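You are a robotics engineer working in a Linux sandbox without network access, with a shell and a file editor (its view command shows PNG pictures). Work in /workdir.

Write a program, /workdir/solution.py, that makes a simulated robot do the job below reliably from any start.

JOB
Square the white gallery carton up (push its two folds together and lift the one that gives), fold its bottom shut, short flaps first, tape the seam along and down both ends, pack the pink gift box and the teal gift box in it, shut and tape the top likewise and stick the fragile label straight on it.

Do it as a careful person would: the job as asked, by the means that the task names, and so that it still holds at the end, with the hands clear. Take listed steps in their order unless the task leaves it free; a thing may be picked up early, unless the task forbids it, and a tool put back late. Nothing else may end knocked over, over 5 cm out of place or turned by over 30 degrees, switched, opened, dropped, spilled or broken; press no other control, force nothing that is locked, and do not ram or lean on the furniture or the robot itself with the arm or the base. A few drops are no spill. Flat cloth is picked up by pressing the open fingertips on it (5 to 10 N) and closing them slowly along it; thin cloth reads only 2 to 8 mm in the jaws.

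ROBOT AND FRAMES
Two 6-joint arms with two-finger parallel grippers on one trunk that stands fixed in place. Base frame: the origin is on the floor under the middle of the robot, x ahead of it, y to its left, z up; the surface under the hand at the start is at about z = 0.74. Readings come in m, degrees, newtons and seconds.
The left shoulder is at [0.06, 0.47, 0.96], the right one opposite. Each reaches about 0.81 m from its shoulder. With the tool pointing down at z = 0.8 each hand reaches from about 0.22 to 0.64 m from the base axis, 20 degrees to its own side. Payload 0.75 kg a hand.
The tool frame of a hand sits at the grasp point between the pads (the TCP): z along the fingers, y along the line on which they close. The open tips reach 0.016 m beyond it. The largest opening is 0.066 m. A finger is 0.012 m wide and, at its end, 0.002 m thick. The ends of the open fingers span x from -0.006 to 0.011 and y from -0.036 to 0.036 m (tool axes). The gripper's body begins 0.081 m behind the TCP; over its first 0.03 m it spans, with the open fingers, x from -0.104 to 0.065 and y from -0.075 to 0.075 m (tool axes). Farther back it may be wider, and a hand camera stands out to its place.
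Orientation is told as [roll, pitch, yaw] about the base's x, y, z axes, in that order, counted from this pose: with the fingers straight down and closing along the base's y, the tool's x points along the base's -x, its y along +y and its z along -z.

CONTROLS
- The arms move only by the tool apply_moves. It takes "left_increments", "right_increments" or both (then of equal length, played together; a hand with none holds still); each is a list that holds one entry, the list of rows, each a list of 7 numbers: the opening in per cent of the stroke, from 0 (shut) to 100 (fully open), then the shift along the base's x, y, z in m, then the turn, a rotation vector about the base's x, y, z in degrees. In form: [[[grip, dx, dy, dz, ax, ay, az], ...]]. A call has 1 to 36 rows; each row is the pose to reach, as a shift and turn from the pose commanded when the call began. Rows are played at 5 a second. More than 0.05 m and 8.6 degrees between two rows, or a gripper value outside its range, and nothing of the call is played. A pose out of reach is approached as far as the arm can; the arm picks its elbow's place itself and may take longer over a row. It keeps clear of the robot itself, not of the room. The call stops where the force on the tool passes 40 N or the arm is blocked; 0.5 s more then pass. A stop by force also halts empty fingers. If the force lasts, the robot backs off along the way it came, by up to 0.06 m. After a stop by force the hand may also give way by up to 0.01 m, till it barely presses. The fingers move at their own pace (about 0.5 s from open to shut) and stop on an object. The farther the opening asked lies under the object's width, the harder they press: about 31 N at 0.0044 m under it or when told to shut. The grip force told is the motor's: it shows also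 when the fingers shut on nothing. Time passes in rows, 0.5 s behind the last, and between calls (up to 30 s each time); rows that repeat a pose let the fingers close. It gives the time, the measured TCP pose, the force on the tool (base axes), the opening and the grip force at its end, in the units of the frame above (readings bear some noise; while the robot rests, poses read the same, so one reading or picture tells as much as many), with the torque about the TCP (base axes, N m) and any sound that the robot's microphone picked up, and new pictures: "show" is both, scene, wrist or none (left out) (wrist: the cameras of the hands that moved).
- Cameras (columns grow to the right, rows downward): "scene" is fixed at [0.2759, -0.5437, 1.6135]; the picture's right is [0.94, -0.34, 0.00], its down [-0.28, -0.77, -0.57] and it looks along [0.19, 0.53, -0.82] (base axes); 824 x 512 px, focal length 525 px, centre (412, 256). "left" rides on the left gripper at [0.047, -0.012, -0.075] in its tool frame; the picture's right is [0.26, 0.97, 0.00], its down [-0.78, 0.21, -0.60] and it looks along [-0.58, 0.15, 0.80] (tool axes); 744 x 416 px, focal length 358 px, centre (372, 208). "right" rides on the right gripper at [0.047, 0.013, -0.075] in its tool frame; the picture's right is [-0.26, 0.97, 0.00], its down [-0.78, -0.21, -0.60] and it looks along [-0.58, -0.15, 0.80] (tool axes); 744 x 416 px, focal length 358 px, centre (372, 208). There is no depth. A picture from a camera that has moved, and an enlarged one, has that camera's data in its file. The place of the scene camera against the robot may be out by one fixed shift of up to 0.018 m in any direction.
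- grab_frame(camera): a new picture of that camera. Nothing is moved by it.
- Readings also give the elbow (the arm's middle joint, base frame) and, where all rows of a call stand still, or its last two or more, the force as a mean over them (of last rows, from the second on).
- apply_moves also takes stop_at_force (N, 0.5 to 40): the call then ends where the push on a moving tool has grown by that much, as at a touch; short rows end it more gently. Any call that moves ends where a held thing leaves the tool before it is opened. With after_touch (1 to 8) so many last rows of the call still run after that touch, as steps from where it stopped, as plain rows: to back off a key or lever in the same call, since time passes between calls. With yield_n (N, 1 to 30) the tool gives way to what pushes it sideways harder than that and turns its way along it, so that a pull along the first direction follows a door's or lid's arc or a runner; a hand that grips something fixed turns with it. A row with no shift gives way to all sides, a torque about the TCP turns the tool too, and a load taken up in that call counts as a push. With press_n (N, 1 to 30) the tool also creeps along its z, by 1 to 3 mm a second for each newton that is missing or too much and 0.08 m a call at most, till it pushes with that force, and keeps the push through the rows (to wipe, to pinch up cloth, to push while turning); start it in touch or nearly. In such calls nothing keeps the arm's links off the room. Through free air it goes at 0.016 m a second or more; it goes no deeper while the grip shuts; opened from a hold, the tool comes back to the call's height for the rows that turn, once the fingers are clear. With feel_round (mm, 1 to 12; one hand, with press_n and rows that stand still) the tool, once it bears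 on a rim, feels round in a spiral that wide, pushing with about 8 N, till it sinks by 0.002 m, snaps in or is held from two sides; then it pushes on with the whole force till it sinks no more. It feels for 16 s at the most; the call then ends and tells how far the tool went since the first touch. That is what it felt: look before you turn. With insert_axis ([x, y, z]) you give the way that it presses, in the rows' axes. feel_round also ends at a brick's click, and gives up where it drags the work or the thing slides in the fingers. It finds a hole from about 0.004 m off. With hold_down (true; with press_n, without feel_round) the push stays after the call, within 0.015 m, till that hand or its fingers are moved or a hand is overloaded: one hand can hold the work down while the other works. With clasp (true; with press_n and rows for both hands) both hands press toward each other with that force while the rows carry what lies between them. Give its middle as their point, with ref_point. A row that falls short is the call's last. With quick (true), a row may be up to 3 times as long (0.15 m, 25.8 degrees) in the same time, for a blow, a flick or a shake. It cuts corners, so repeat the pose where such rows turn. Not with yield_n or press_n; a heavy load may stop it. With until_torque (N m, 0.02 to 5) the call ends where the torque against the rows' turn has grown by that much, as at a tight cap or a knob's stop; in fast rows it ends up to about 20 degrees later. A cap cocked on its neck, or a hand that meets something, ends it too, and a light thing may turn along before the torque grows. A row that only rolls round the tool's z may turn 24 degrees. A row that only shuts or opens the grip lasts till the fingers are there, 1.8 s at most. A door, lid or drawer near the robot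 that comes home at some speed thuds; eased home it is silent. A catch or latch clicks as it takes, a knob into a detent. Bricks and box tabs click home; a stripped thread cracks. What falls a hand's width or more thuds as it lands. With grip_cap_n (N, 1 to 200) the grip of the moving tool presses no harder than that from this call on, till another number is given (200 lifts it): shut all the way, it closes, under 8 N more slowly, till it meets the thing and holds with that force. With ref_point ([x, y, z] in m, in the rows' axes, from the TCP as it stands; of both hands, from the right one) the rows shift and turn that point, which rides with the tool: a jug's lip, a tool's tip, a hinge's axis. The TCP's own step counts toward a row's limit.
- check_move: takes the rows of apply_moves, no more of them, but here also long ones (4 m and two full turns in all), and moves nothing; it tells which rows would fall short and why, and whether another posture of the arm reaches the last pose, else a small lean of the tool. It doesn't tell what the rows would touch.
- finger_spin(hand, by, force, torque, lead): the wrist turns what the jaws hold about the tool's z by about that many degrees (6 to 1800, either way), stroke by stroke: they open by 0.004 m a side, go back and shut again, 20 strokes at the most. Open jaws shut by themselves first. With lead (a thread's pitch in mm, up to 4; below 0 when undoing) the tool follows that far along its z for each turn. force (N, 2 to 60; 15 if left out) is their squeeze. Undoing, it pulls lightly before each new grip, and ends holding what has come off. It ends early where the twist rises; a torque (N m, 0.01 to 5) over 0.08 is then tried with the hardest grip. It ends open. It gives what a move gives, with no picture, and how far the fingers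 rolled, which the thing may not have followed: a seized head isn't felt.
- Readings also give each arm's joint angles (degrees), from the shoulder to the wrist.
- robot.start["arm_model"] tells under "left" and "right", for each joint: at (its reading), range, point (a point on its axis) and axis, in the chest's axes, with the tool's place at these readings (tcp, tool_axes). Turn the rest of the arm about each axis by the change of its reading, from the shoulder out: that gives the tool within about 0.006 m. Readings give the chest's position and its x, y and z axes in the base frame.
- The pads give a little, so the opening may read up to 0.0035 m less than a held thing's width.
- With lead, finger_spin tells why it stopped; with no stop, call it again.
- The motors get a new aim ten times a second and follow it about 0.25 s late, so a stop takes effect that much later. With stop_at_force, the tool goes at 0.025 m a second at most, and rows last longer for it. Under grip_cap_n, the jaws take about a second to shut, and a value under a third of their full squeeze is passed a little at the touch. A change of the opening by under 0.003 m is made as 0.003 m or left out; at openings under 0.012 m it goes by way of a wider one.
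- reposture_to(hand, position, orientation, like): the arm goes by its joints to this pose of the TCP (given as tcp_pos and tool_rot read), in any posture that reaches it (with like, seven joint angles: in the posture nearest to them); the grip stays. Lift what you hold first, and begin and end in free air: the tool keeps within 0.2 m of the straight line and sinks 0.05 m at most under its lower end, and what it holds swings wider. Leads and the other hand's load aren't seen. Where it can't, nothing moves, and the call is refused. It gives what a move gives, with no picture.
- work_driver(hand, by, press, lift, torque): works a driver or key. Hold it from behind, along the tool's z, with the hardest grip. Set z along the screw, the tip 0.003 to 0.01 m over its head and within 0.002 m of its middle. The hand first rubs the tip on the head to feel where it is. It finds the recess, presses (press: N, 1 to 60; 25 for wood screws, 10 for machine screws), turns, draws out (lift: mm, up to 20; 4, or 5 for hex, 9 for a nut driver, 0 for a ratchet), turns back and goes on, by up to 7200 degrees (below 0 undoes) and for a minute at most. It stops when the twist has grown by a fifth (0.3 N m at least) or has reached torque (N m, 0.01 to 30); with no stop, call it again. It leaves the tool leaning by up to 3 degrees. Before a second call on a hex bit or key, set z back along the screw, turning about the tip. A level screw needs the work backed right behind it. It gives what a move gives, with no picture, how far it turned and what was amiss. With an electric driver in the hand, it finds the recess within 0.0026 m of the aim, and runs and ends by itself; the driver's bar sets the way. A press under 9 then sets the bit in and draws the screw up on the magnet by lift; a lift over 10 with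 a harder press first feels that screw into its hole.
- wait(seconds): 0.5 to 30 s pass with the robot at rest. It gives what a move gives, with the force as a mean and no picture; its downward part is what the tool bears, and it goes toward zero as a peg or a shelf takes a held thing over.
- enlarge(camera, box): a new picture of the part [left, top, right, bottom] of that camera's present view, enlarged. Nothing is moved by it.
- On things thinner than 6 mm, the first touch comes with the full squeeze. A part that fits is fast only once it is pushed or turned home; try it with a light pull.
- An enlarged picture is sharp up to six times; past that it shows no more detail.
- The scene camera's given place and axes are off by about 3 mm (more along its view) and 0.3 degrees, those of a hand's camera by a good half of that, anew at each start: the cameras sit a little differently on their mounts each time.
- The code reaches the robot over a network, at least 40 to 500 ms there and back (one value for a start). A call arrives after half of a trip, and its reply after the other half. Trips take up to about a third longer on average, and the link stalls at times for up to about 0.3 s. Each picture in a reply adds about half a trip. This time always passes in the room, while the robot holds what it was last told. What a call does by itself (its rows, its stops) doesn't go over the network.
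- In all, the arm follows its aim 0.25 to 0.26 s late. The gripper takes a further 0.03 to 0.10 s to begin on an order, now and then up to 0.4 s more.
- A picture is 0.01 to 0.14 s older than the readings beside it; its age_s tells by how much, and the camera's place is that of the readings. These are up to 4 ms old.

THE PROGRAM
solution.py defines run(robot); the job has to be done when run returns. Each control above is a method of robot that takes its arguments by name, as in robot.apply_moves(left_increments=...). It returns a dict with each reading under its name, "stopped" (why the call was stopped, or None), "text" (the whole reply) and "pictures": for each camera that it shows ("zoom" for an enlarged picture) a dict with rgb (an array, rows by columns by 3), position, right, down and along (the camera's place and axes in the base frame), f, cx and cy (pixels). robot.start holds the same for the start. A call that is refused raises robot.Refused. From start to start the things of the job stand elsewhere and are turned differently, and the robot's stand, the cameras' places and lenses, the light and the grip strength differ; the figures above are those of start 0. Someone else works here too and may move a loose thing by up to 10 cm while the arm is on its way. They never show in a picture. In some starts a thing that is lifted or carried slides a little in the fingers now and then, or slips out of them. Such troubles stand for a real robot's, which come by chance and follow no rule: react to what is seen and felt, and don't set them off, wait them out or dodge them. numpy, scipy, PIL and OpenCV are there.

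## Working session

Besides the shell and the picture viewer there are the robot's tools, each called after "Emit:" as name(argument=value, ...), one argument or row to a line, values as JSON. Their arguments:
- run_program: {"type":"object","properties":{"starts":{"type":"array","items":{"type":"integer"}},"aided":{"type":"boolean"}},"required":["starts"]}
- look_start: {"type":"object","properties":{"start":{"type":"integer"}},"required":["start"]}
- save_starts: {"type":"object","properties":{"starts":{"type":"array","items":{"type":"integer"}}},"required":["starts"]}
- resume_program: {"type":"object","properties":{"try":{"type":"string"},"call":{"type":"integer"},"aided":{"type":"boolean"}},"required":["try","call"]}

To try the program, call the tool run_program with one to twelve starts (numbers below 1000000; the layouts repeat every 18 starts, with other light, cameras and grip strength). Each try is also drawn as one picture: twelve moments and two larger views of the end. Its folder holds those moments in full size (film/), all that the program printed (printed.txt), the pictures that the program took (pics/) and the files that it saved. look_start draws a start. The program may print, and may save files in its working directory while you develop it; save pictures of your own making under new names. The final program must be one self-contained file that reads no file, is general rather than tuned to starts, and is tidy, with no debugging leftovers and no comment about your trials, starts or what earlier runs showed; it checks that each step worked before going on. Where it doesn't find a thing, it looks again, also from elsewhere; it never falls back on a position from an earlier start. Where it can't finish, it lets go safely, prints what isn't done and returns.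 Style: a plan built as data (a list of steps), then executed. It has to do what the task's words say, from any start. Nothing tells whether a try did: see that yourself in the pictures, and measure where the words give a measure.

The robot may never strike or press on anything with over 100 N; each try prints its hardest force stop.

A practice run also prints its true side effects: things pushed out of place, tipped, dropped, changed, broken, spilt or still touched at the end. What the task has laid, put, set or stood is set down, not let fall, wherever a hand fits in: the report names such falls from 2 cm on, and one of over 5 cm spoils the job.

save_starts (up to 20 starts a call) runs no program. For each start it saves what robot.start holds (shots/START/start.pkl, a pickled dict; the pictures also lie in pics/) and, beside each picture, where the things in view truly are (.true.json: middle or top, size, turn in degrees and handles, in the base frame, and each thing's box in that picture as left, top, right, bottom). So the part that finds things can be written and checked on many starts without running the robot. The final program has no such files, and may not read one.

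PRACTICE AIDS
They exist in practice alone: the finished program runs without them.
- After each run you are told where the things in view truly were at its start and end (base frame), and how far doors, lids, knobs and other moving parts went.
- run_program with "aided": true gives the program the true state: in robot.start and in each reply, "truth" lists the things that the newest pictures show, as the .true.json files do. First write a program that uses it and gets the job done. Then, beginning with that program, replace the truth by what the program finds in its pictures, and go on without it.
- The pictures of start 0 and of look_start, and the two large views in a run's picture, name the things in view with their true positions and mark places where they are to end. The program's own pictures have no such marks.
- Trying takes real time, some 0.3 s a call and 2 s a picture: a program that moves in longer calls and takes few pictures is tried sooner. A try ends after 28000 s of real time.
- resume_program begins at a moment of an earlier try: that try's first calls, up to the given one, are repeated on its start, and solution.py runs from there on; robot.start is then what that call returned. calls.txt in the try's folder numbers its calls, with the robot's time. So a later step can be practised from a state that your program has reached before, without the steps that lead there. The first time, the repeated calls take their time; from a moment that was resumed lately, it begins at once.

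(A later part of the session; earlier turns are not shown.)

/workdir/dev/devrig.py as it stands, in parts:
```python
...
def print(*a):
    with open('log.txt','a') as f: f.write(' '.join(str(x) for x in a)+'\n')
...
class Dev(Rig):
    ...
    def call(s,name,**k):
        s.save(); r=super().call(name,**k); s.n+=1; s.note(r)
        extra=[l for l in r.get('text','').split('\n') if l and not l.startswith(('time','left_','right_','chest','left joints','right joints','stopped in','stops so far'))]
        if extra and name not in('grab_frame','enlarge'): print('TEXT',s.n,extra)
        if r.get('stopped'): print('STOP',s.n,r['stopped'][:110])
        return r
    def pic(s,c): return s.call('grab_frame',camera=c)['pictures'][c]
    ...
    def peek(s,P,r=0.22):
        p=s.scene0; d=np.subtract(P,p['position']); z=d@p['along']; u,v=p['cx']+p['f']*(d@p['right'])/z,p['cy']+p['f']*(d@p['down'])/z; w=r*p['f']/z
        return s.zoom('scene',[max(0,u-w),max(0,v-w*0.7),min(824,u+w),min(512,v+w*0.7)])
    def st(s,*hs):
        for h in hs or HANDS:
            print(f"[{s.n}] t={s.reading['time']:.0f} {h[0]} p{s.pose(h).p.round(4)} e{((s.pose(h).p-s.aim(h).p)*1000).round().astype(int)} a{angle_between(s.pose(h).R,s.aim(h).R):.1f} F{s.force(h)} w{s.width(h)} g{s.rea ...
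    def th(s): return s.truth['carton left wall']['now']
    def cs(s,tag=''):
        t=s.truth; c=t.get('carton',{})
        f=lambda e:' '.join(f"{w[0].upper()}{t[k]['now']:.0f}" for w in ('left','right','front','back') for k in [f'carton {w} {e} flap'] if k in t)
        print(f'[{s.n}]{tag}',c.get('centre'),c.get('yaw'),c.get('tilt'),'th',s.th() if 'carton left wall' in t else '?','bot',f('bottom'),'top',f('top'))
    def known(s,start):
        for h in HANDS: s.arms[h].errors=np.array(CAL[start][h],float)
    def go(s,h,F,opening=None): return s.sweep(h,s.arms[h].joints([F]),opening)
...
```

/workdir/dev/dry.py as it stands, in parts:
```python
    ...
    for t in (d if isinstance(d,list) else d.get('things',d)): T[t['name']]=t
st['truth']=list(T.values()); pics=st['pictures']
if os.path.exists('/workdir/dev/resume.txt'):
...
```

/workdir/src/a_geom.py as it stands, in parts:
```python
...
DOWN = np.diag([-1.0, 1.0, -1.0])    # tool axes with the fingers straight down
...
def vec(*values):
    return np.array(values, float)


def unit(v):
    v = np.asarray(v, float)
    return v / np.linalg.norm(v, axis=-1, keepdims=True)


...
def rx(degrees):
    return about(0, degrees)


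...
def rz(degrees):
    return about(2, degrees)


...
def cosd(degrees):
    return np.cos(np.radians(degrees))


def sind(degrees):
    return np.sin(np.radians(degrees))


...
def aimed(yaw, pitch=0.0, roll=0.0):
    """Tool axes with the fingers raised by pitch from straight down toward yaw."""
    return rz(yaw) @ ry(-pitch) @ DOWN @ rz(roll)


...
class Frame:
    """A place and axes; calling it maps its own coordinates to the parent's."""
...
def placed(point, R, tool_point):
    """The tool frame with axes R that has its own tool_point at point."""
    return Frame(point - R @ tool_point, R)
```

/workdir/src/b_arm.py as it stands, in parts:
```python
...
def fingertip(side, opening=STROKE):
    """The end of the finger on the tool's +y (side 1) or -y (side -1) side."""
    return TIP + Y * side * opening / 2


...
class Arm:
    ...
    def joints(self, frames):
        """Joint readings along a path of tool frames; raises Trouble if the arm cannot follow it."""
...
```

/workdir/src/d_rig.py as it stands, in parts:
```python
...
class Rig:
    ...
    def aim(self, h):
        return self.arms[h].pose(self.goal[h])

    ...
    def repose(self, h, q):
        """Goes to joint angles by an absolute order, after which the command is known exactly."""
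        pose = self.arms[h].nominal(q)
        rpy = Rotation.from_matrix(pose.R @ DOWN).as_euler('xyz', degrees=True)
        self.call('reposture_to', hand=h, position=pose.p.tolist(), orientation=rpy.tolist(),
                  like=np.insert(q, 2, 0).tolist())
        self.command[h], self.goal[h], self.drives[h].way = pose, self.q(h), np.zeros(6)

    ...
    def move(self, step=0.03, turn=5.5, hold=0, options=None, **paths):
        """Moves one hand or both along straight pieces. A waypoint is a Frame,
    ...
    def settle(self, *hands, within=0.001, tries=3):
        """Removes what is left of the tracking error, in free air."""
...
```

Emit:
run_program(
  starts=[6],
  aided=true,
)

```text
start 6: the program ran to its end; ended at 53 s after 29 calls; force stops 0; side effects: none; picture: runs/030_start6/film.png
truly, at the start (base frame, m): white gallery carton middle [0.47, -0.02, 0.742], turned -90.0 degrees; pink gift box middle [0.379, 0.22, 0.757], turned -93.0 degrees; white gallery carton inside top [0.425, -0.02, 0.813], turned -90.0 degrees; teal gift box middle [0.473, 0.229, 0.757], turned -105.0 degrees; fragile label middle [0.585, 0.26, 0.815], turned -93.0 degrees; white gallery carton front bottom flap middle [0.384, -0.02, 0.742], turned to 0.0 degrees (shut 90.0, open 0.0); white gallery carton left bottom flap middle [0.388, 0.01, 0.748], turned to 0.0 degrees (shut 90.0, open 0.0); white gallery carton back bottom flap middle [0.384, -0.16, 0.751], turned to 0.0 degrees (shut 90.0, open 0.0); label feeder middle [0.611, 0.259, 0.777], turned -93.0 degrees; white gallery carton right bottom flap middle [0.388, -0.19, 0.744], turned to -0.0 degrees (shut 90.0, open 0.0); white gallery carton left wall middle [0.47, 0.01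, 0.748], turned to 2.0 degrees (shut 90.0, open 0.0); white gallery carton back wall middle [0.47, -0.16, 0.751], turned to 178.0 degrees (shut 90.0, open 0.0); white gallery carton right wall middle [0.47, -0.19, 0.744], turned to 2.0 degrees (shut 90.0, open 0.0); white gallery carton left top flap middle [0.552, 0.01, 0.748], turned to 0.0 degrees (shut 90.0, open 0.0); white gallery carton front top flap middle [0.556, -0.02, 0.742], turned to 0.0 degrees (shut 90.0, open 0.0); white gallery carton back top flap middle [0.556, -0.16, 0.751], turned to 0.0 degrees (shut 90.0, open 0.0)
truly, at the end (base frame, m): white gallery carton middle [0.505, 0.04, 0.742], turned -90.0 degrees; pink gift box middle [0.379, 0.22, 0.757], turned -93.0 degrees; white gallery carton inside top [0.46, 0.04, 0.814], turned -90.0 degrees; teal gift box middle [0.473, 0.229, 0.757], turned -105.0 degrees; fragile label middle [0.585, 0.26, 0.815], turned -93.0 degrees; white gallery carton back bottom flap middle [0.419, -0.1, 0.755], turned to -0.6 degrees (shut 90.0, open 0.0); white gallery carton front bottom flap middle [0.419, 0.04, 0.742], turned to 0.1 degrees (shut 90.0, open 0.0); white gallery carton right bottom flap middle [0.423, -0.13, 0.747], turned to 1.0 degrees (shut 90.0, open 0.0); white gallery carton left bottom flap middle [0.422, 0.07, 0.75], turned to 0.0 degrees (shut 90.0, open 0.0); white gallery carton back wall middle [0.505, -0.1, 0.755], turned to 176.2 degrees (shut 90.0, open 0.0); white gallery carton right wall middle [0.506, -0.13, 0.746], turned to 3.8 degrees (shut 90.0, open 0.0); white gallery carton left wall middle [0.505, 0.07, 0.75], turned to 3.8 degrees (shut 90.0, open 0.0); white gallery carton back top flap middle [0.592, -0.099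, 0.755], turned to 0.0 degrees (shut 90.0, open 0.0); white gallery carton right top flap middle [0.588, -0.129, 0.746], turned to -0.0 degrees (shut 90.0, open 0.0); white gallery carton front top flap middle [0.591, 0.04, 0.742], turned to -0.0 degrees (shut 90.0, open 0.0); white gallery carton left top flap middle [0.587, 0.071, 0.75], turned to 0.0 degrees (shut 90.0, open 0.0)
truly, parts that move: white gallery carton front bottom flap turns from 90 (shut) to 0 (open) degrees: 0 at the start, -2.1 to 0.1 on the way, 0.1 at the end; white gallery carton left bottom flap turns from 90 (shut) to 0 (open) degrees: 0 at the start, 0 to 0 on the way, 0 at the end; white gallery carton back bottom flap turns from 90 (shut) to 0 (open) degrees: 0 at the start, -0.6 to 0 on the way, -0.6 at the end; white gallery carton right bottom flap turns from 90 (shut) to 0 (open) degrees: -0 at the start, -0 to 2.1 on the way, 1 at the end; white gallery carton left wall turns from 90 (shut) to 0 (open) degrees: 2 at the start, 2 to 26.2 on the way, 3.8 at the end; white gallery carton back wall turns from 90 (shut) to 0 (open) degrees: 178 at the start, 153.8 to 178 on the way, 176.2 at the end; white gallery carton right wall turns from 90 (shut) to 0 (open) degrees: 2 at the start, 2 to 26.2 on the way, 3.8 at the end; white gallery carton left top flap turns from 90 (shut) to 0 (open) degrees: 0 at the start, 0 to 0 on the way, 0 at the end
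```

```bash
cd /workdir; dev/see 3 3 0.6
```

```text
[7] t=10 l p[ 0.3458 -0.0304  0.7617] e[-2  0  0] a0.1 F[-7.2 15.1  3.6] w0.005 g0.1
[7] [0.473, -0.02, 0.742] -91.0 0 th 2.0 bot L0 R-0 F0 B0 top L0 R-0 F0 B0
[8] t=11 l p[ 0.3461 -0.0315  0.7587] e[ 0 -1  6] a0.3 F[-7.6 18.8 11.4] w0.0063 g3.2
[8] [0.473, -0.02, 0.742] -91.0 0 th 2.0 bot L0 R-0 F0 B0 top L0 R-0 F0 B0
[9] t=13 r p[ 0.3757 -0.2398  0.7769] e[1 0 1] a0.4 F[-5.7 -3.1  5.5] w0.066 g0.1
[9] [0.473, -0.02, 0.742] -91.0 0 th 2.0 bot L0 R-0 F0 B0 top L0 R-0 F0 B0
[10] t=15 r p[ 0.3729 -0.2387  0.7972] e[-2 -2 -1] a0.2 F[ 6.1  2.6 -9.8] w0.066 g0.0
[10] [0.473, -0.019, 0.743] -91.0 0 th 9.2 bot L0 R1 F-1 B-0 top L0 R-0 F0 B0
[11] t=16 r p[ 0.3746 -0.2343  0.8187] e[ 0 -2 -2] a0.4 F[-0.6 -2.1 -9.4] w0.066 g0.2
[11] [0.474, -0.019, 0.743] -91.0 1 th 17.1 bot L0 R2 F-2 B-0 top L0 R-0 F0 B0
[12] t=18 r p[ 0.3756 -0.226   0.8387] e[ 1 -3 -3] a0.3 F[-1.  -3.8 -8.5] w0.066 g0.1
[12] [0.475, -0.019, 0.743] -91.0 1 th 25.9 bot L0 R2 F-2 B-0 top L0 R-0 F0 B0
[14] t=19 l p[ 0.3459 -0.0339  0.7587] e[ 0 -4  6] a0.7 F[  5.6 -14.3  -1.5] w0.0045 g0.1
[14] [0.475, -0.018, 0.744] -91.0 1 th 25.9 bot L0 R2 F-2 B-0 top L0 R-0 F0 B0
[15] t=21 r p[ 0.4142 -0.2     0.8621] e[-1  0 -2] a0.6 F[-8.5 -2.7  0.9] w0.066 g0.0
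[15] [0.499, 0.015, 0.758] -87.0 9 th 13.8 bot L0 R2 F-1 B-1 top L0 R-0 F0 B0
[16] t=22 r p[ 0.4132 -0.1755  0.8826] e[-2 -1 -2] a0.5 F[ 0.2  0.  -6.2] w0.066 g0.0
[16] [0.504, 0.033, 0.764] -89.0 13 th 13.8 bot L0 R2 F-1 B-1 top L0 R-0 F0 B0
[17] t=24 r p[ 0.4148 -0.1444  0.896 ] e[ 0  1 -3] a0.3 F[-2.7 -2.9  2.9] w0.066 g0.2
[17] [0.505, 0.04, 0.742] -90.0 0 th 3.8 bot L0 R1 F0 B-1 top L0 R-0 F-0 B0
[18] t=26 r p[ 0.4126 -0.1122  0.9016] e[-2  0 -2] a0.3 F[-7.3 -6.4  1.6] w0.066 g0.1
[18] [0.505, 0.04, 0.742] -90.0 0 th 3.8 bot L0 R1 F0 B-1 top L0 R-0 F-0 B0
[20]held [0.505, 0.04, 0.742] -90.0 0 th 3.8 bot L0 R1 F0 B-1 top L0 R-0 F-0 B0
[21]free [0.505, 0.04, 0.742] -90.0 0 th 3.8 bot L0 R1 F0 B-1 top L0 R-0 F-0 B0
[23]held [0.505, 0.04, 0.742] -90.0 0 th 3.8 bot L0 R1 F0 B-1 top L0 R-0 F-0 B0
[24]free [0.505, 0.04, 0.742] -90.0 0 th 3.8 bot L0 R1 F0 B-1 top L0 R-0 F-0 B0
[26]held [0.505, 0.04, 0.742] -90.0 0 th 3.8 bot L0 R1 F0 B-1 top L0 R-0 F-0 B0
[27]free [0.505, 0.04, 0.742] -90.0 0 th 3.8 bot L0 R1 F0 B-1 top L0 R-0 F-0 B0
end call 29
```

View /workdir/pics/m.png

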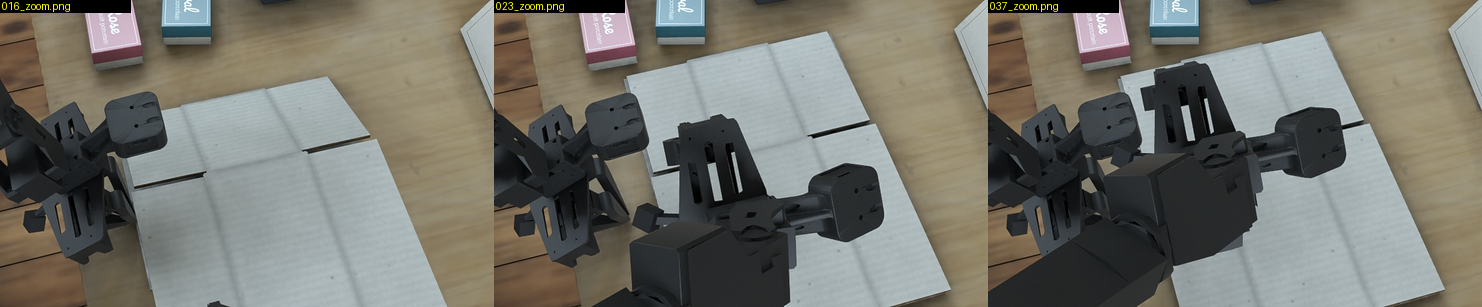

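```bash
cd /workdir; sed -i '/L(0.001,-0.002,32)/d; s/0.125,-0.06,0.004/0.127,-0.1,0.005/g' dev/e12.py; dev/mk dev/e12.py
```

```text
dry ok
```

Emit:
run_program(
  starts=[6],
  aided=true,
)

```text
start 6: the program ran to its end; ended at 52 s after 29 calls; force stops 1, the hardest at 40 N; side effects: none; picture: runs/031_start6/film.png
truly, at the start (base frame, m): white gallery carton middle [0.47, -0.02, 0.742], turned -90.0 degrees; pink gift box middle [0.379, 0.22, 0.757], turned -93.0 degrees; white gallery carton inside top [0.425, -0.02, 0.813], turned -90.0 degrees; teal gift box middle [0.473, 0.229, 0.757], turned -105.0 degrees; fragile label middle [0.585, 0.26, 0.815], turned -93.0 degrees; white gallery carton front bottom flap middle [0.384, -0.02, 0.742], turned to 0.0 degrees (shut 90.0, open 0.0); white gallery carton left bottom flap middle [0.388, 0.01, 0.748], turned to 0.0 degrees (shut 90.0, open 0.0); white gallery carton back bottom flap middle [0.384, -0.16, 0.751], turned to 0.0 degrees (shut 90.0, open 0.0); label feeder middle [0.611, 0.259, 0.777], turned -93.0 degrees; white gallery carton right bottom flap middle [0.388, -0.19, 0.744], turned to -0.0 degrees (shut 90.0, open 0.0); white gallery carton left wall middle [0.47, 0.01, 0.748], turned to 2.0 degrees (shut 90.0, open 0.0); white gallery carton back wall middle [0.47, -0.16, 0.751], turned to 178.0 degrees (shut 90.0, open 0.0); white gallery carton right wall middle [0.47, -0.19, 0.744], turned to 2.0 degrees (shut 90.0, open 0.0); white gallery carton left top flap middle [0.552, 0.01, 0.748], turned to 0.0 degrees (shut 90.0, open 0.0); white gallery carton front top flap middle [0.556, -0.02, 0.742], turned to 0.0 degrees (shut 90.0, open 0.0);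 white gallery carton back top flap middle [0.556, -0.16, 0.751], turned to 0.0 degrees (shut 90.0, open 0.0)
truly, at the end (base frame, m): white gallery carton middle [0.495, 0.04, 0.742], turned -97.0 degrees; pink gift box middle [0.379, 0.22, 0.757], turned -93.0 degrees; white gallery carton inside top [0.451, 0.046, 0.814], turned -97.0 degrees; teal gift box middle [0.473, 0.229, 0.757], turned -105.0 degrees; fragile label middle [0.585, 0.26, 0.815], turned -93.0 degrees; white gallery carton back bottom flap middle [0.394, -0.07, 0.816], turned to -0.6 degrees (shut 90.0, open 0.0); white gallery carton right bottom flap middle [0.393, -0.11, 0.777], turned to 1.3 degrees (shut 90.0, open 0.0); white gallery carton front bottom flap middle [0.409, 0.051, 0.742], turned to -0.0 degrees (shut 90.0, open 0.0); white gallery carton back wall middle [0.48, -0.08, 0.815], turned to 150.3 degrees (shut 90.0, open 0.0); white gallery carton left bottom flap middle [0.418, 0.09, 0.78], turned to 0.0 degrees (shut 90.0, open 0.0); white gallery carton right wall middle [0.475, -0.121, 0.777], turned to 29.7 degrees (shut 90.0, open 0.0); white gallery carton left wall middle [0.5, 0.08, 0.78], turned to 29.7 degrees (shut 90.0, open 0.0); white gallery carton back top flap middle [0.565, -0.091, 0.815], turned to 0.0 degrees (shut 90.0, open 0.0); white gallery carton right top flap middle [0.556, -0.131, 0.777], turned to -0.0 degrees (shut 90.0, open 0.0); white gallery carton front top flap middle [0.58, 0.029, 0.742], turned to 0.2 degrees (shut 90.0, open 0.0); white gallery carton left top flap middle [0.582, 0.07, 0.78], turned to -0.0 degrees (shut 90.0, open 0.0)
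truly, parts that move: white gallery carton front bottom flap turns from 90 (shut) to 0 (open) degrees: 0 at the start, -1.7 to 0.1 on the way, -0 at the end; white gallery carton left bottom flap turns from 90 (shut) to 0 (open) degrees: 0 at the start, 0 to 0 on the way, 0 at the end; white gallery carton back bottom flap turns from 90 (shut) to 0 (open) degrees: 0 at the start, -0.7 to 0 on the way, -0.6 at the end; white gallery carton right bottom flap turns from 90 (shut) to 0 (open) degrees: -0 at the start, -0 to 6.1 on the way, 1.3 at the end; white gallery carton left wall turns from 90 (shut) to 0 (open) degrees: 2 at the start, 2 to 76.3 on the way, 29.7 at the end; white gallery carton back wall turns from 90 (shut) to 0 (open) degrees: 178 at the start, 103.7 to 178 on the way, 150.3 at the end; white gallery carton right wall turns from 90 (shut) to 0 (open) degrees: 2 at the start, 2 to 76.3 on the way, 29.7 at the end; white gallery carton left top flap turns from 90 (shut) to 0 (open) degrees: 0 at the start, 0 to 0 on the way, -0 at the end
```

```bash
cd /workdir; dev/see 3 3 0.6
```

```text
[8] t=11 l p[ 0.3453 -0.0291  0.7603] e[-2  1 -2] a0.3 F[-6.8 14.5  2.7] w0.005 g0.1
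[8] [0.472, -0.02, 0.742] -91.0 0 th 2.0 bot L0 R-0 F0 B0 top L0 R-0 F0 B0
[9] t=13 l p[ 0.3469 -0.0315  0.7587] e[ 0 -1  6] a0.3 F[-6.  13.1 10.1] w0.0048 g0.1
[9] [0.473, -0.021, 0.742] -91.0 0 th 2.0 bot L0 R-0 F-0 B0 top L0 R-0 F0 B0
[10] t=14 r p[ 0.3747 -0.2413  0.7764] e[ 0 -2  0] a0.2 F[-7.3 -6.6  7.5] w0.066 g0.1
[10] [0.473, -0.021, 0.742] -91.0 0 th 2.0 bot L0 R0 F-0 B0 top L0 R-0 F0 B0
[11] t=16 r p[ 0.3744 -0.2392  0.796 ] e[-1 -2 -2] a0.4 F[ 7.3  1.  -9.9] w0.066 g0.2
[11] [0.473, -0.021, 0.742] -91.0 0 th 9.8 bot L0 R1 F-1 B-0 top L0 R-0 F0 B0
[12] t=17 r p[ 0.3749 -0.2348  0.8179] e[ 0 -3 -3] a0.2 F[ 1.  -1.3 -9.8] w0.066 g0.1
[12] [0.474, -0.021, 0.743] -91.0 0 th 18.1 bot L0 R2 F-2 B-1 top L0 R-0 F0 B0
[13] t=19 r p[ 0.3747 -0.2259  0.8386] e[ 0 -3 -3] a0.4 F[ 0.1 -1.8 -9. ] w0.066 g0.1
[13] [0.474, -0.021, 0.743] -91.0 0 th 27.4 bot L0 R2 F-2 B-1 top L0 R-0 F0 B0
[15] t=21 r p[ 0.3744 -0.2048  0.8634] e[-1 -3 -2] a0.4 F[ 2.2 -3.  -8.5] w0.066 g0.1
[15] [0.474, -0.02, 0.743] -90.0 0 th 40.3 bot L0 R3 F-2 B-1 top L0 R-0 F0 B0
[16] t=22 r p[ 0.3745 -0.1794  0.8825] e[-1 -3 -4] a0.7 F[ 1.6 -2.9 -7.4] w0.066 g0.1
[16] [0.475, -0.018, 0.743] -90.0 0 th 53.0 bot L0 R5 F-1 B-1 top L0 R-0 F0 B0
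[17] t=24 r p[ 0.3742 -0.1495  0.8956] e[-1 -3 -5] a0.4 F[-7.2 -7.9  1.7] w0.066 g0.0
[17] [0.476, -0.014, 0.743] -91.0 1 th 65.6 bot L0 R6 F-0 B-1 top L0 R-0 F0 B0
[18] t=25 r p[ 0.3741 -0.1164  0.9028] e[-1 -3 -3] a0.5 F[-6.5 -9.2  1.8] w0.066 g0.0
[18] [0.477, -0.006, 0.743] -91.0 1 th 76.3 bot L0 R6 F0 B-1 top L0 R-0 F0 B0
[20]held [0.478, -0.005, 0.743] -92.0 1 th 76.1 bot L0 R6 F0 B-1 top L0 R-0 F0 B0
[21]free [0.495, 0.04, 0.742] -97.0 0 th 29.7 bot L0 R1 F-0 B-1 top L-0 R-0 F0 B0
[23]held [0.495, 0.04, 0.742] -97.0 0 th 29.7 bot L0 R1 F-0 B-1 top L-0 R-0 F0 B0
[24]free [0.495, 0.04, 0.742] -97.0 0 th 29.7 bot L0 R1 F-0 B-1 top L-0 R-0 F0 B0
STOP 26 stopped in row 6 (right hand): the force on the tool passed its limit at 40 N (the readings are from after the
[26]held [0.495, 0.04, 0.742] -97.0 0 th 29.7 bot L0 R1 F-0 B-1 top L-0 R-0 F0 B0
[27]free [0.495, 0.04, 0.742] -97.0 0 th 29.7 bot L0 R1 F-0 B-1 top L-0 R-0 F0 B0
end call 29
```

View /workdir/pics/m.png

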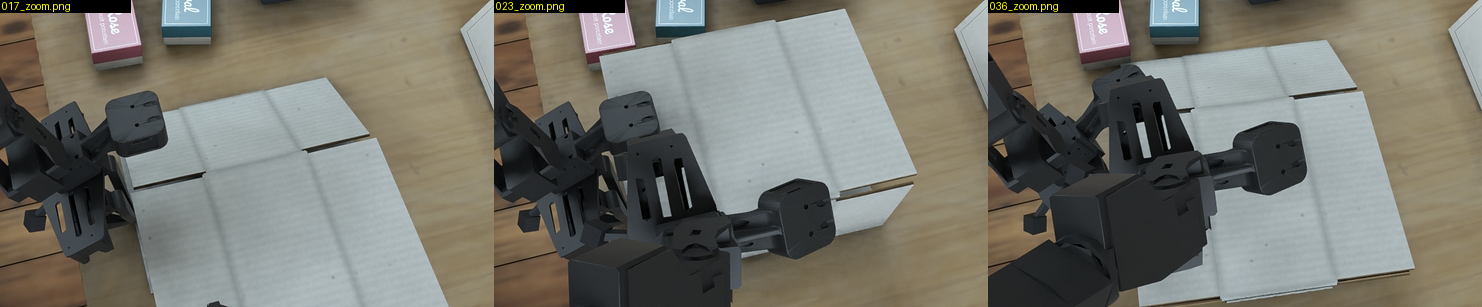

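```bash
cd /workdir
cat >> dev/devrig.py <<'E'
def K_of(g):
    "carton frame from the truth: origin mid front wall inner face, x bottom->top, y toward left wall, z inward"
    t=g.truth; b,p=t['carton front bottom flap'],t['carton front top flap']
    x=unit(np.subtract(p['pivot'],b['pivot'])); y=unit(np.array(b['axis'],float)); x=unit(x-y*(x@y)); R=np.column_stack([x,y,np.cross(x,y)])
    return Frame(np.array(t['carton']['centre'])+R[:,2]*0.00175,R)
E
cat > dev/e14.py <<'E'
def experiment(g):
    g.known(6)
    lead=vec(0.0005,0,0.017); trail=vec(0.01,0,0.017)
    c=np.array(g.truth['carton']['centre']); c[2]=0.74
    def L(x,z,p=28): return placed(c+vec(-0.117+x,-0.01,z),aimed(0,p,0),lead)
    TR=rx(45)@DOWN; low=fingertip(-1)
    def R(th,r,x=-0.1,out=0.0):
        return placed(c+vec(x,-0.1-r*cosd(th)-out*sind(th),0.0035+r*sind(th)-out*cosd(th)),TR,low)
    def R0(y,z): return placed(c+vec(-0.1,-0.237+y,z),TR,low)
    g.repose('right',g.arms['right'].joints([R0(-0.01,0.13)])[0])
    g.repose('left',g.arms['left'].joints([L(-0.01,0.14)])[0])
    g.move(left=(L(-0.008,0.02),0.004),right=R0(-0.008,0.012))
    g.move(left=L(-0.007,0.007),right=R0(-0.006,0.002),step=0.005); g.settle('left','right')
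    g.move(left=[L(0.002,0.007),L(0.001,-0.003)],step=0.003)
    g.move(right=R0(0.006,0.001),step=0.003)
    g.move(right=[R(10,0.13,out=0.003),R(20,0.13,out=0.003)]+[R(t,0.127,out=0.004) for t in range(30,71,10)],step=0.01); g.cs('up')
    g.move(right=[R(t,0.127,out=0.004) for t in range(60,14,-5)],step=0.01); g.cs('rest')
    K=Frame(g.truth['carton']['centre'],rz(g.truth['carton']['yaw']+90))+Z*0.0018
    def L2(x,z): return placed(K(x,-0.03,z),K.R@aimed(0,45,0),trail)
    def R2(th,out=0.0035,r=0.125):
        p=np.interp(th,[20,60,90,150],[75,80,70,25])
        return placed(K(0,-0.1-r*cosd(th)-out*sind(th),r*sind(th)-out*cosd(th)),K.R@aimed(90,p,0),lead)
    g.move(right=[g.aim('right')-Y*0.04,g.aim('right')-Y*0.04+Z*0.08])
    g.move(left=[g.aim('left')+vec(-0.01,0,0.015),(L2(-0.135,0.012),0.066),L2(-0.105,0.008),L2(-0.105,-0.008)],step=0.01); g.st('left'); g.cs()
    th0=g.th()
    g.move(right=[R2(th0,0.01)+vec(0,-0.03,0.05),R2(th0,0.01)-Y*0.03,R2(th0,0.01)]); g.peek(c+Z*0.05)
    for top in (90,110,130,145):
        g.move(right=[R2(t) for t in np.arange(th0,top,6)]+[R2(top)],step=0.015,hold=3); g.cs('held'); g.st('right')
        if top==130: g.peek(c+Z*0.05)
        g.move(right=[R2(t) for t in np.arange(top,top*0.45,-4)],step=0.01,hold=3); g.cs('free'); th0=top*0.45
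    g.call('wait',seconds=20); g.cs('later')
E
dev/mk dev/e14.py
```

```text
dry ok
```

Emit:
run_program(
  starts=[6],
  aided=true,
)

```text
start 6: the program ran to its end; ended at 88 s after 24 calls; force stops 0; side effects: pk carton front bottom is still touched; picture: runs/032_start6/film.png
truly, at the start (base frame, m): white gallery carton middle [0.47, -0.02, 0.742], turned -90.0 degrees; pink gift box middle [0.379, 0.22, 0.757], turned -93.0 degrees; white gallery carton inside top [0.425, -0.02, 0.813], turned -90.0 degrees; teal gift box middle [0.473, 0.229, 0.757], turned -105.0 degrees; fragile label middle [0.585, 0.26, 0.815], turned -93.0 degrees; white gallery carton front bottom flap middle [0.384, -0.02, 0.742], turned to 0.0 degrees (shut 90.0, open 0.0); white gallery carton left bottom flap middle [0.388, 0.01, 0.748], turned to 0.0 degrees (shut 90.0, open 0.0); white gallery carton back bottom flap middle [0.384, -0.16, 0.751], turned to 0.0 degrees (shut 90.0, open 0.0); label feeder middle [0.611, 0.259, 0.777], turned -93.0 degrees; white gallery carton right bottom flap middle [0.388, -0.19, 0.744], turned to -0.0 degrees (shut 90.0, open 0.0); white gallery carton left wall middle [0.47, 0.01, 0.748], turned to 2.0 degrees (shut 90.0, open 0.0); white gallery carton back wall middle [0.47, -0.16, 0.751], turned to 178.0 degrees (shut 90.0, open 0.0); white gallery carton right wall middle [0.47, -0.19, 0.744], turned to 2.0 degrees (shut 90.0, open 0.0); white gallery carton left top flap middle [0.552, 0.01, 0.748], turned to 0.0 degrees (shut 90.0, open 0.0); white gallery carton front top flap middle [0.556, -0.02, 0.742], turned to 0.0 degrees (shut 90.0, open 0.0); white gallery carton back top flap middle [0.556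, -0.16, 0.751], turned to 0.0 degrees (shut 90.0, open 0.0)
truly, at the end (base frame, m): white gallery carton middle [0.496, 0.01, 0.742], turned -86.0 degrees; pink gift box middle [0.379, 0.22, 0.757], turned -93.0 degrees; teal gift box middle [0.473, 0.229, 0.757], turned -105.0 degrees; fragile label middle [0.585, 0.26, 0.815], turned -93.0 degrees; white gallery carton front bottom flap middle [0.409, 0.004, 0.742], turned to -0.0 degrees (shut 90.0, open 0.0); white gallery carton right bottom flap middle [0.42, -0.103, 0.813], turned to 0.2 degrees (shut 90.0, open 0.0); white gallery carton right wall middle [0.503, -0.098, 0.813], turned to 84.6 degrees (shut 90.0, open 0.0); white gallery carton back bottom flap middle [0.41, -0.008, 0.885], turned to -0.8 degrees (shut 90.0, open 0.0); white gallery carton right top flap middle [0.585, -0.092, 0.813], turned to -0.0 degrees (shut 90.0, open 0.0); white gallery carton left bottom flap middle [0.407, 0.1, 0.814], turned to 0.0 degrees (shut 90.0, open 0.0); white gallery carton back wall middle [0.496, -0.003, 0.885], turned to 95.4 degrees (shut 90.0, open 0.0); white gallery carton left wall middle [0.489, 0.105, 0.814], turned to 84.6 degrees (shut 90.0, open 0.0); white gallery carton back top flap middle [0.582, 0.003, 0.885], turned to 0.0 degrees (shut 90.0, open 0.0); white gallery carton front top flap middle [0.582, 0.016, 0.742], turned to 0.1 degrees (shut 90.0, open 0.0); white gallery carton left top flap middle [0.571, 0.111, 0.814], turned to 0.0 degrees (shut 90.0, open 0.0); carton leaflet middle [0.84, -0.116, 0.873], turned -96.0 degrees
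truly, parts that move: white gallery carton front bottom flap turns from 90 (shut) to 0 (open) degrees: 0 at the start, -0.2 to 0 on the way, -0 at the end; white gallery carton left bottom flap turns from 90 (shut) to 0 (open) degrees: 0 at the start, 0 to 0 on the way, 0 at the end; white gallery carton back bottom flap turns from 90 (shut) to 0 (open) degrees: 0 at the start, -0.8 to 0 on the way, -0.8 at the end; white gallery carton right bottom flap turns from 90 (shut) to 0 (open) degrees: -0 at the start, -0 to 5.6 on the way, 0.2 at the end; white gallery carton left wall turns from 90 (shut) to 0 (open) degrees: 2 at the start, 2 to 135 on the way, 84.6 at the end; white gallery carton back wall turns from 90 (shut) to 0 (open) degrees: 178 at the start, 45 to 178 on the way, 95.4 at the end; white gallery carton right wall turns from 90 (shut) to 0 (open) degrees: 2 at the start, 2 to 135 on the way, 84.6 at the end; white gallery carton left top flap turns from 90 (shut) to 0 (open) degrees: 0 at the start, 0 to 0 on the way, 0 at the end
```

```bash
cd /workdir; dev/see 2 2 0.7
```

```text
[9]up [0.476, -0.012, 0.743] -91.0 1 th 59.7 bot L0 R6 F-0 B-1 top L0 R-0 F0 B0
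[10]rest [0.476, -0.009, 0.742] -91.0 0 th 21.4 bot L0 R1 F-0 B-1 top L0 R-0 F0 B0
[12] t=27 l p[ 0.3666 -0.0392  0.7617] e[ 1 -2  7] a0.5 F[-6.1 13.6  9.4] w0.066 g0.0
[12] [0.486, -0.012, 0.742] -93.0 0 th 20.4 bot L0 R1 F-0 B-1 top L0 R-0 F0 B0
[15]held [0.489, -0.008, 0.742] -91.0 0 th 88.3 bot L0 R1 F-0 B-1 top L0 R-0 F0 B0
[15] t=36 r p[ 0.4742 -0.1302  0.8733] e[ 0 -2 -2] a0.2 F[ 0.6 -1.6 -6.4] w0.066 g0.1
[16]free [0.489, -0.008, 0.742] -91.0 0 th 42.2 bot L0 R1 F-0 B-1 top L0 R-0 F0 B0
[17]held [0.489, -0.008, 0.742] -91.0 0 th 108.6 bot L0 R1 F-0 B-1 top L0 R-0 F0 B0
[17] t=44 r p[ 0.4755 -0.0853  0.87  ] e[ 1 -2 -3] a0.3 F[-9.3 -7.8  3.8] w0.066 g0.1
[18]free [0.49, -0.008, 0.742] -91.0 0 th 52.2 bot L0 R1 F-0 B-1 top L0 R-0 F0 B0
[19]held [0.49, -0.008, 0.742] -91.0 0 th 128.2 bot L0 R0 F-0 B-1 top L0 R-0 F0 B0
[19] t=52 r p[ 0.4765 -0.0439  0.8552] e[ 1 -2  0] a0.2 F[-8.1 -6.7  3.1] w0.0659 g0.0
[21]free [0.49, -0.008, 0.742] -91.0 0 th 73.2 bot L0 R0 F-0 B-1 top L0 R-0 F0 B0
[22]held [0.496, 0.01, 0.742] -86.0 0 th 135.0 bot L0 R1 F-0 B-1 top L0 R-0 F0 B0
[22] t=62 r p[ 0.484 -0.023  0.841] e[ 8 -7  7] a0.8 F[-11.6 -15.9   7. ] w0.066 g0.1
[23]free [0.495, 0.01, 0.742] -86.0 0 th 84.7 bot L0 R0 F-0 B-1 top L0 R-0 F0 B0
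[24]later [0.496, 0.01, 0.742] -86.0 0 th 84.6 bot L0 R0 F-0 B-1 top L0 R-0 F0 B0
end call 24
```

View /workdir/pics/m.png

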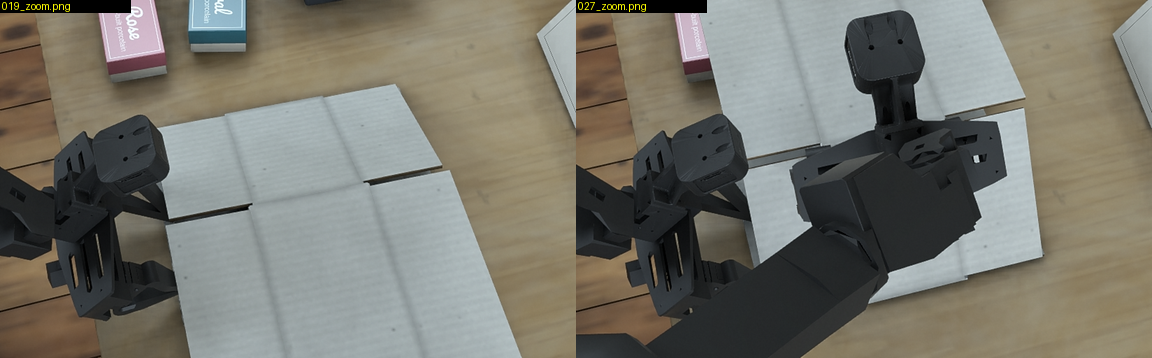

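```bash
cd /workdir
python3 - <<'E'
import json,glob
for s in range(18):
  for f in sorted(glob.glob(f'shots/{s}/pics/*.true.json')):
    d=json.load(open(f))
    for t in (d if isinstance(d,list) else d.get('things',d)):
        if 'tape' in t['name'] and 'scene' in f: print(s,json.dumps(t)[:300])
E
cat > dev/e15.py <<'E'
CAMP={'left':vec(0.047,-0.012,-0.075),'right':vec(0.047,0.013,-0.075)}
def look(h,P,yaw,pitch,d,roll=0):
    R=aimed(yaw,pitch,roll); s=1 if h=='left' else -1
    ray=unit(vec(-0.58,0.15*s,0.8)-0.22*vec(-0.78,0.21*s,-0.6))
    return placed(P,R,CAMP[h]+ray*d)
def experiment(g):
    g.known(6)
    g.repose('right',g.arms['right'].joints([Frame(vec(0.4,-0.4,1.0),DOWN)])[0]); g.pic('right')
    t=g.truth['red tape gun']; print(t)
    G=Frame(t['centre'],rz(t['yaw']))
    for P,yaw,pitch,d in (((0,0,0),0,-22,0.3),((0.11,0,0),0,-22,0.17),((0.11,0,0),-80,20,0.19),((0.11,0,0),75,5,0.19),((-0.08,0,0),0,-22,0.2)):
        g.go('right',look('right',G(P),yaw,pitch,d)+Z*0.1); g.move(right=look('right',G(P),yaw,pitch,d),hold=2); g.pic('right')
E
dev/mk dev/e15.py
```

```text
DRY FAIL KeyError('red tape gun')
   421 try: experiment(g)
   439 t=g.truth['red tape gun']; print(t)
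```

```bash
cd /workdir; grep -l "tape" shots/*/pics/*.true.json | head -20; grep -h -o '{"name": "[a-z ]*tape[^}]*}' shots/*/pics/*.true.json runs/*/pics/*.json 2>/dev/null | head -5; python3 - <<'E'
import pickle
for s in (6,7,2):
    d=pickle.load(open(f'/workdir/runs/020_start{s}/data.pkl','rb'))
    for v in d:
        x=[t for t in v['truth'] if 'tape' in t['name']]
        if x: print(s,x); break
E
```

```text
Traceback (most recent call last):
  File "<stdin>", line 5, in <module>
TypeError: string indices must be integers, not 'str'
```

```bash
cd /workdir; python3 - <<'E'
import pickle,glob
for s in (6,7,2):
    d=pickle.load(open(f'/workdir/runs/020_start{s}/data.pkl','rb'))
    print(s,[ (k,v) for k,v in d[-1]['truth'].items() if 'tape' in k])
E
grep -l "tape gun" runs/*/log.txt runs/*/printed.txt | head; grep -h "tape gun" runs/*/log.txt runs/*/printed.txt | cut -c1-400| head -4; ls pics
```

```text
6 [('red tape gun', {'name': 'red tape gun', 'centre': [0.503, -0.453, 0.769], 'size': [0.307, 0.125, 0.058], 'yaw': 10.0, 'tilt': 0, 'foot_top_z': [0.74, 0.798], 'handles': [[0.414, -0.487, 0.769]]})]
7 [('red tape gun', {'name': 'red tape gun', 'centre': [0.45, -0.435, 0.769], 'size': [0.307, 0.125, 0.058], 'yaw': 20.0, 'tilt': 0, 'foot_top_z': [0.74, 0.798], 'handles': [[0.368, -0.483, 0.769]]})]
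2 [('red tape gun', {'name': 'red tape gun', 'centre': [0.558, -0.536, 0.769], 'size': [0.307, 0.125, 0.058], 'yaw': 1.0, 'tilt': 0, 'foot_top_z': [0.74, 0.798], 'handles': [[0.465, -0.555, 0.769]]})]
runs/002_start7/printed.txt
    {'name': 'red tape gun', 'centre': [0.45, -0.435, 0.769], 'size': [0.307, 0.125, 0.058], 'yaw': 20.0, 'tilt': 0, 'foot_top_z': [0.74, 0.798], 'handles': [[0.368, -0.483, 0.769]]}
    {'name': 'red tape gun', 'centre': [0.45, -0.435, 0.769], 'size': [0.307, 0.125, 0.058], 'yaw': 20.0, 'tilt': 0, 'foot_top_z': [0.74, 0.798], 'handles': [[0.368, -0.483, 0.769]]}
    {'name': 'red tape gun', 'centre': [0.45, -0.435, 0.769], 'size': [0.307, 0.125, 0.058], 'yaw': 20.0, 'tilt': 0, 'foot_top_z': [0.74, 0.798], 'handles': [[0.368, -0.483, 0.769]]}
    {'name': 'red tape gun', 'centre': [0.45, -0.435, 0.769], 'size': [0.307, 0.125, 0.058], 'yaw': 20.0, 'tilt': 0, 'foot_top_z': [0.74, 0.798], 'handles': [[0.368, -0.483, 0.769]]}
cal2.png
cal6.png
cal7.png
m.png
m_scene0.png
m_scene1.png
m_scene2.png
r023.png
r024.png
```

```bash
cd /workdir; python3 - <<'E'
s=open('dev/dry.py').read()
s=s.replace("st['truth']=list(T.values())","c=T['white gallery carton']['centre']; T['red tape gun']={'name':'red tape gun','centre':[c[0]+0.033,c[1]-0.433,0.769],'yaw':10.0,'tilt':0,'handles':[[c[0]-0.056,c[1]-0.467,0.769]]}\nst['truth']=list(T.values())")
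open('dev/dry.py','w').write(s)
E
dev/mk dev/e15.py
```

```text
dry ok
TROUBLE the right hand cannot reach [ 0.51  -0.436  1.08 ] (joints [ 5. nan nan nan nan nan]) [12]
```

```bash
cd /workdir; python3 - <<'E'
s=open('dev/e15.py').read()
a=s.index('    for P,yaw')
s=s[:a]+'''    for P,yaw,pitch,d in (((0,0,0),0,-30,0.27),((0.11,0,0),0,-25,0.17),((0.11,0,0),-80,20,0.22),((0.11,0,0),75,10,0.2),((-0.08,0,0),0,-30,0.2)):
        g.go('right',look('right',G(P),yaw,pitch,d)); g.move(right=g.aim('right'),hold=2); g.pic('right'); g.st('right')
'''
open('dev/e15.py','w').write(s)
E
V=v dev/mk dev/e15.py
```

```text
dry ok
{'name': 'red tape gun', 'centre': [0.503, -0.453, 0.769], 'yaw': 10.0, 'tilt': 0, 'handles': [[0.414, -0.48700000000000004, 0.769]]}
TROUBLE the right hand cannot reach [ 0.536 -0.439  0.948] (joints [  4.  55.  28.  -1. 127.   3.]) [12]
end call 2
```

```bash
cd /workdir; sed -i 's/((0,0,0),0,-30,0.27),((0.11,0,0),0,-25,0.17)/((0,0,0),0,-20,0.27),((0.11,0,0),0,-15,0.17)/; s/((-0.08,0,0),0,-30,0.2)/((-0.08,0,0),0,-20,0.2)/' dev/e15.py; V=v dev/mk dev/e15.py
```

```text
dry ok
{'name': 'red tape gun', 'centre': [0.503, -0.453, 0.769], 'yaw': 10.0, 'tilt': 0, 'handles': [[0.414, -0.48700000000000004, 0.769]]}
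[5] t=0 r p[ 0.5068 -0.4392  0.9579] e[ 2 -1  7] a1.1 F[ 0.3 -0.2  0.2] w0.066 g0.0
TROUBLE the right hand cannot reach [ 0.612 -0.43   0.852] (joints [ 5. nan nan nan nan nan]) [12]
end call 5
```

```bash
cd /workdir; sed -i 's/((0.11,0,0),0,-15,0.17)/((0.11,0,0),0,-3,0.19)/' dev/e15.py; V=v dev/mk dev/e15.py
```

```text
dry ok
{'name': 'red tape gun', 'centre': [0.503, -0.453, 0.769], 'yaw': 10.0, 'tilt': 0, 'handles': [[0.414, -0.48700000000000004, 0.769]]}
[5] t=0 r p[ 0.5068 -0.4392  0.9579] e[ 2 -1  7] a1.1 F[ 0.3 -0.2  0.2] w0.066 g0.0
[8] t=0 r p[ 0.5934 -0.4261  0.8783] e[ 6  2 10] a1.8 F[ 0.3 -0.2  0.2] w0.066 g0.0
[11] t=0 r p[ 0.6094 -0.3499  0.8843] e[ 3  2 11] a1.4 F[ 0.3 -0.2  0.2] w0.066 g0.0
[14] t=0 r p[ 0.595  -0.4828  0.892 ] e[ 4 -2 23] a2.8 F[ 0.3 -0.2  0.2] w0.066 g0.0
[17] t=0 r p[ 0.431  -0.4591  0.8956] e[ 1  0 15] a1.9 F[ 0.3 -0.2  0.2] w0.066 g0.0
end call 17
```

Emit:
run_program(
  starts=[6],
  aided=true,
)

```text
start 6: the program ran to its end; ended at 26 s after 17 calls; force stops 0; side effects: none; picture: runs/033_start6/film.png
truly, at the start (base frame, m): white gallery carton middle [0.47, -0.02, 0.742], turned -90.0 degrees; pink gift box middle [0.379, 0.22, 0.757], turned -93.0 degrees; white gallery carton inside top [0.425, -0.02, 0.813], turned -90.0 degrees; teal gift box middle [0.473, 0.229, 0.757], turned -105.0 degrees; fragile label middle [0.585, 0.26, 0.815], turned -93.0 degrees; white gallery carton front bottom flap middle [0.384, -0.02, 0.742], turned to 0.0 degrees (shut 90.0, open 0.0); white gallery carton left bottom flap middle [0.388, 0.01, 0.748], turned to 0.0 degrees (shut 90.0, open 0.0); white gallery carton back bottom flap middle [0.384, -0.16, 0.751], turned to 0.0 degrees (shut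 90.0, open 0.0); label feeder middle [0.611, 0.259, 0.777], turned -93.0 degrees; white gallery carton right bottom flap middle [0.388, -0.19, 0.744], turned to -0.0 degrees (shut 90.0, open 0.0); white gallery carton left wall middle [0.47, 0.01, 0.748], turned to 2.0 degrees (shut 90.0, open 0.0); white gallery carton back wall middle [0.47, -0.16, 0.751], turned to 178.0 degrees (shut 90.0, open 0.0); white gallery carton right wall middle [0.47, -0.19, 0.744], turned to 2.0 degrees (shut 90.0, open 0.0); white gallery carton left top flap middle [0.552, 0.01, 0.748], turned to 0.0 degrees (shut 90.0, open 0.0); white gallery carton front top flap middle [0.556, -0.02, 0.742], turned to 0.0 degrees (shut 90.0, open 0.0); white gallery carton back top flap middle [0.556, -0.16, 0.751], turned to 0.0 degrees (shut 90.0, open 0.0)
truly, at the end (base frame, m): white gallery carton middle [0.47, -0.02, 0.742], turned -90.0 degrees; pink gift box middle [0.379, 0.22, 0.757], turned -93.0 degrees; white gallery carton inside top [0.425, -0.02, 0.813], turned -90.0 degrees; teal gift box middle [0.473, 0.229, 0.757], turned -105.0 degrees; fragile label middle [0.585, 0.26, 0.815], turned -93.0 degrees; red tape gun middle [0.503, -0.453, 0.769], turned 10.0 degrees; white gallery carton right bottom flap middle [0.388, -0.19, 0.744], turned to -0.0 degrees (shut 90.0, open 0.0); white gallery carton right wall middle [0.47, -0.19, 0.744], turned to 2.0 degrees (shut 90.0, open 0.0); white gallery carton right top flap middle [0.552, -0.19, 0.744], turned to -0.0 degrees (shut 90.0, open 0.0); white gallery carton back wall middle [0.47, -0.16, 0.751], turned to 178.0 degrees (shut 90.0, open 0.0); white gallery carton back bottom flap middle [0.384, -0.16, 0.751], turned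 to 0.0 degrees (shut 90.0, open 0.0); white gallery carton back top flap middle [0.556, -0.16, 0.751], turned to 0.0 degrees (shut 90.0, open 0.0); label feeder middle [0.611, 0.259, 0.777], turned -93.0 degrees; white gallery carton left bottom flap middle [0.388, 0.01, 0.748], turned to 0.0 degrees (shut 90.0, open 0.0); white gallery carton left wall middle [0.47, 0.01, 0.748], turned to 2.0 degrees (shut 90.0, open 0.0)
truly, parts that move: white gallery carton front bottom flap turns from 90 (shut) to 0 (open) degrees: 0 at the start, 0 to 0 on the way, 0 at the end; white gallery carton left bottom flap turns from 90 (shut) to 0 (open) degrees: 0 at the start, 0 to 0 on the way, 0 at the end; white gallery carton back bottom flap turns from 90 (shut) to 0 (open) degrees: 0 at the start, 0 to 0 on the way, 0 at the end; white gallery carton right bottom flap turns from 90 (shut) to 0 (open) degrees: -0 at the start, -0 to -0 on the way, -0 at the end; white gallery carton left wall turns from 90 (shut) to 0 (open) degrees: 2 at the start, 2 to 2 on the way, 2 at the end; white gallery carton back wall turns from 90 (shut) to 0 (open) degrees: 178 at the start, 178 to 178 on the way, 178 at the end; white gallery carton right wall turns from 90 (shut) to 0 (open) degrees: 2 at the start, 2 to 2 on the way, 2 at the end; white gallery carton left top flap turns from 90 (shut) to 0 (open) degrees: 0 at the start, 0 to 0 on the way, 0 at the end
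```

```bash
cd /workdir; dev/see 6 2 1.0
```

```text
{'name': 'red tape gun', 'centre': [0.503, -0.453, 0.769], 'size': [0.307, 0.125, 0.058], 'yaw': 10.0, 'tilt': 0, 'foot_top_z': [0.74, 0.798], 'handles': [[0.414, -0.487, 0.769]]}
[5] t=5 r p[ 0.5052 -0.4376  0.9531] e[1 1 3] a0.5 F[-14.2  -0.9  -2.5] w0.066 g0.2
[8] t=8 r p[ 0.5881 -0.4254  0.8713] e[0 2 3] a0.8 F[-5.7 -0.8  2.8] w0.066 g0.0
[11] t=13 r p[ 0.6066 -0.351   0.8764] e[0 1 4] a0.3 F[-16.9  -6.9  -0.3] w0.066 g0.0
[14] t=21 r p[ 0.5896 -0.4816  0.8667] e[-1  0 -2] a0.1 F[17.  -0.4 -2.4] w0.066 g0.1
[17] t=26 r p[ 0.4288 -0.4594  0.8817] e[-1  0  1] a0.4 F[11.3  0.3 -3.3] w0.066 g0.0
end call 17
```

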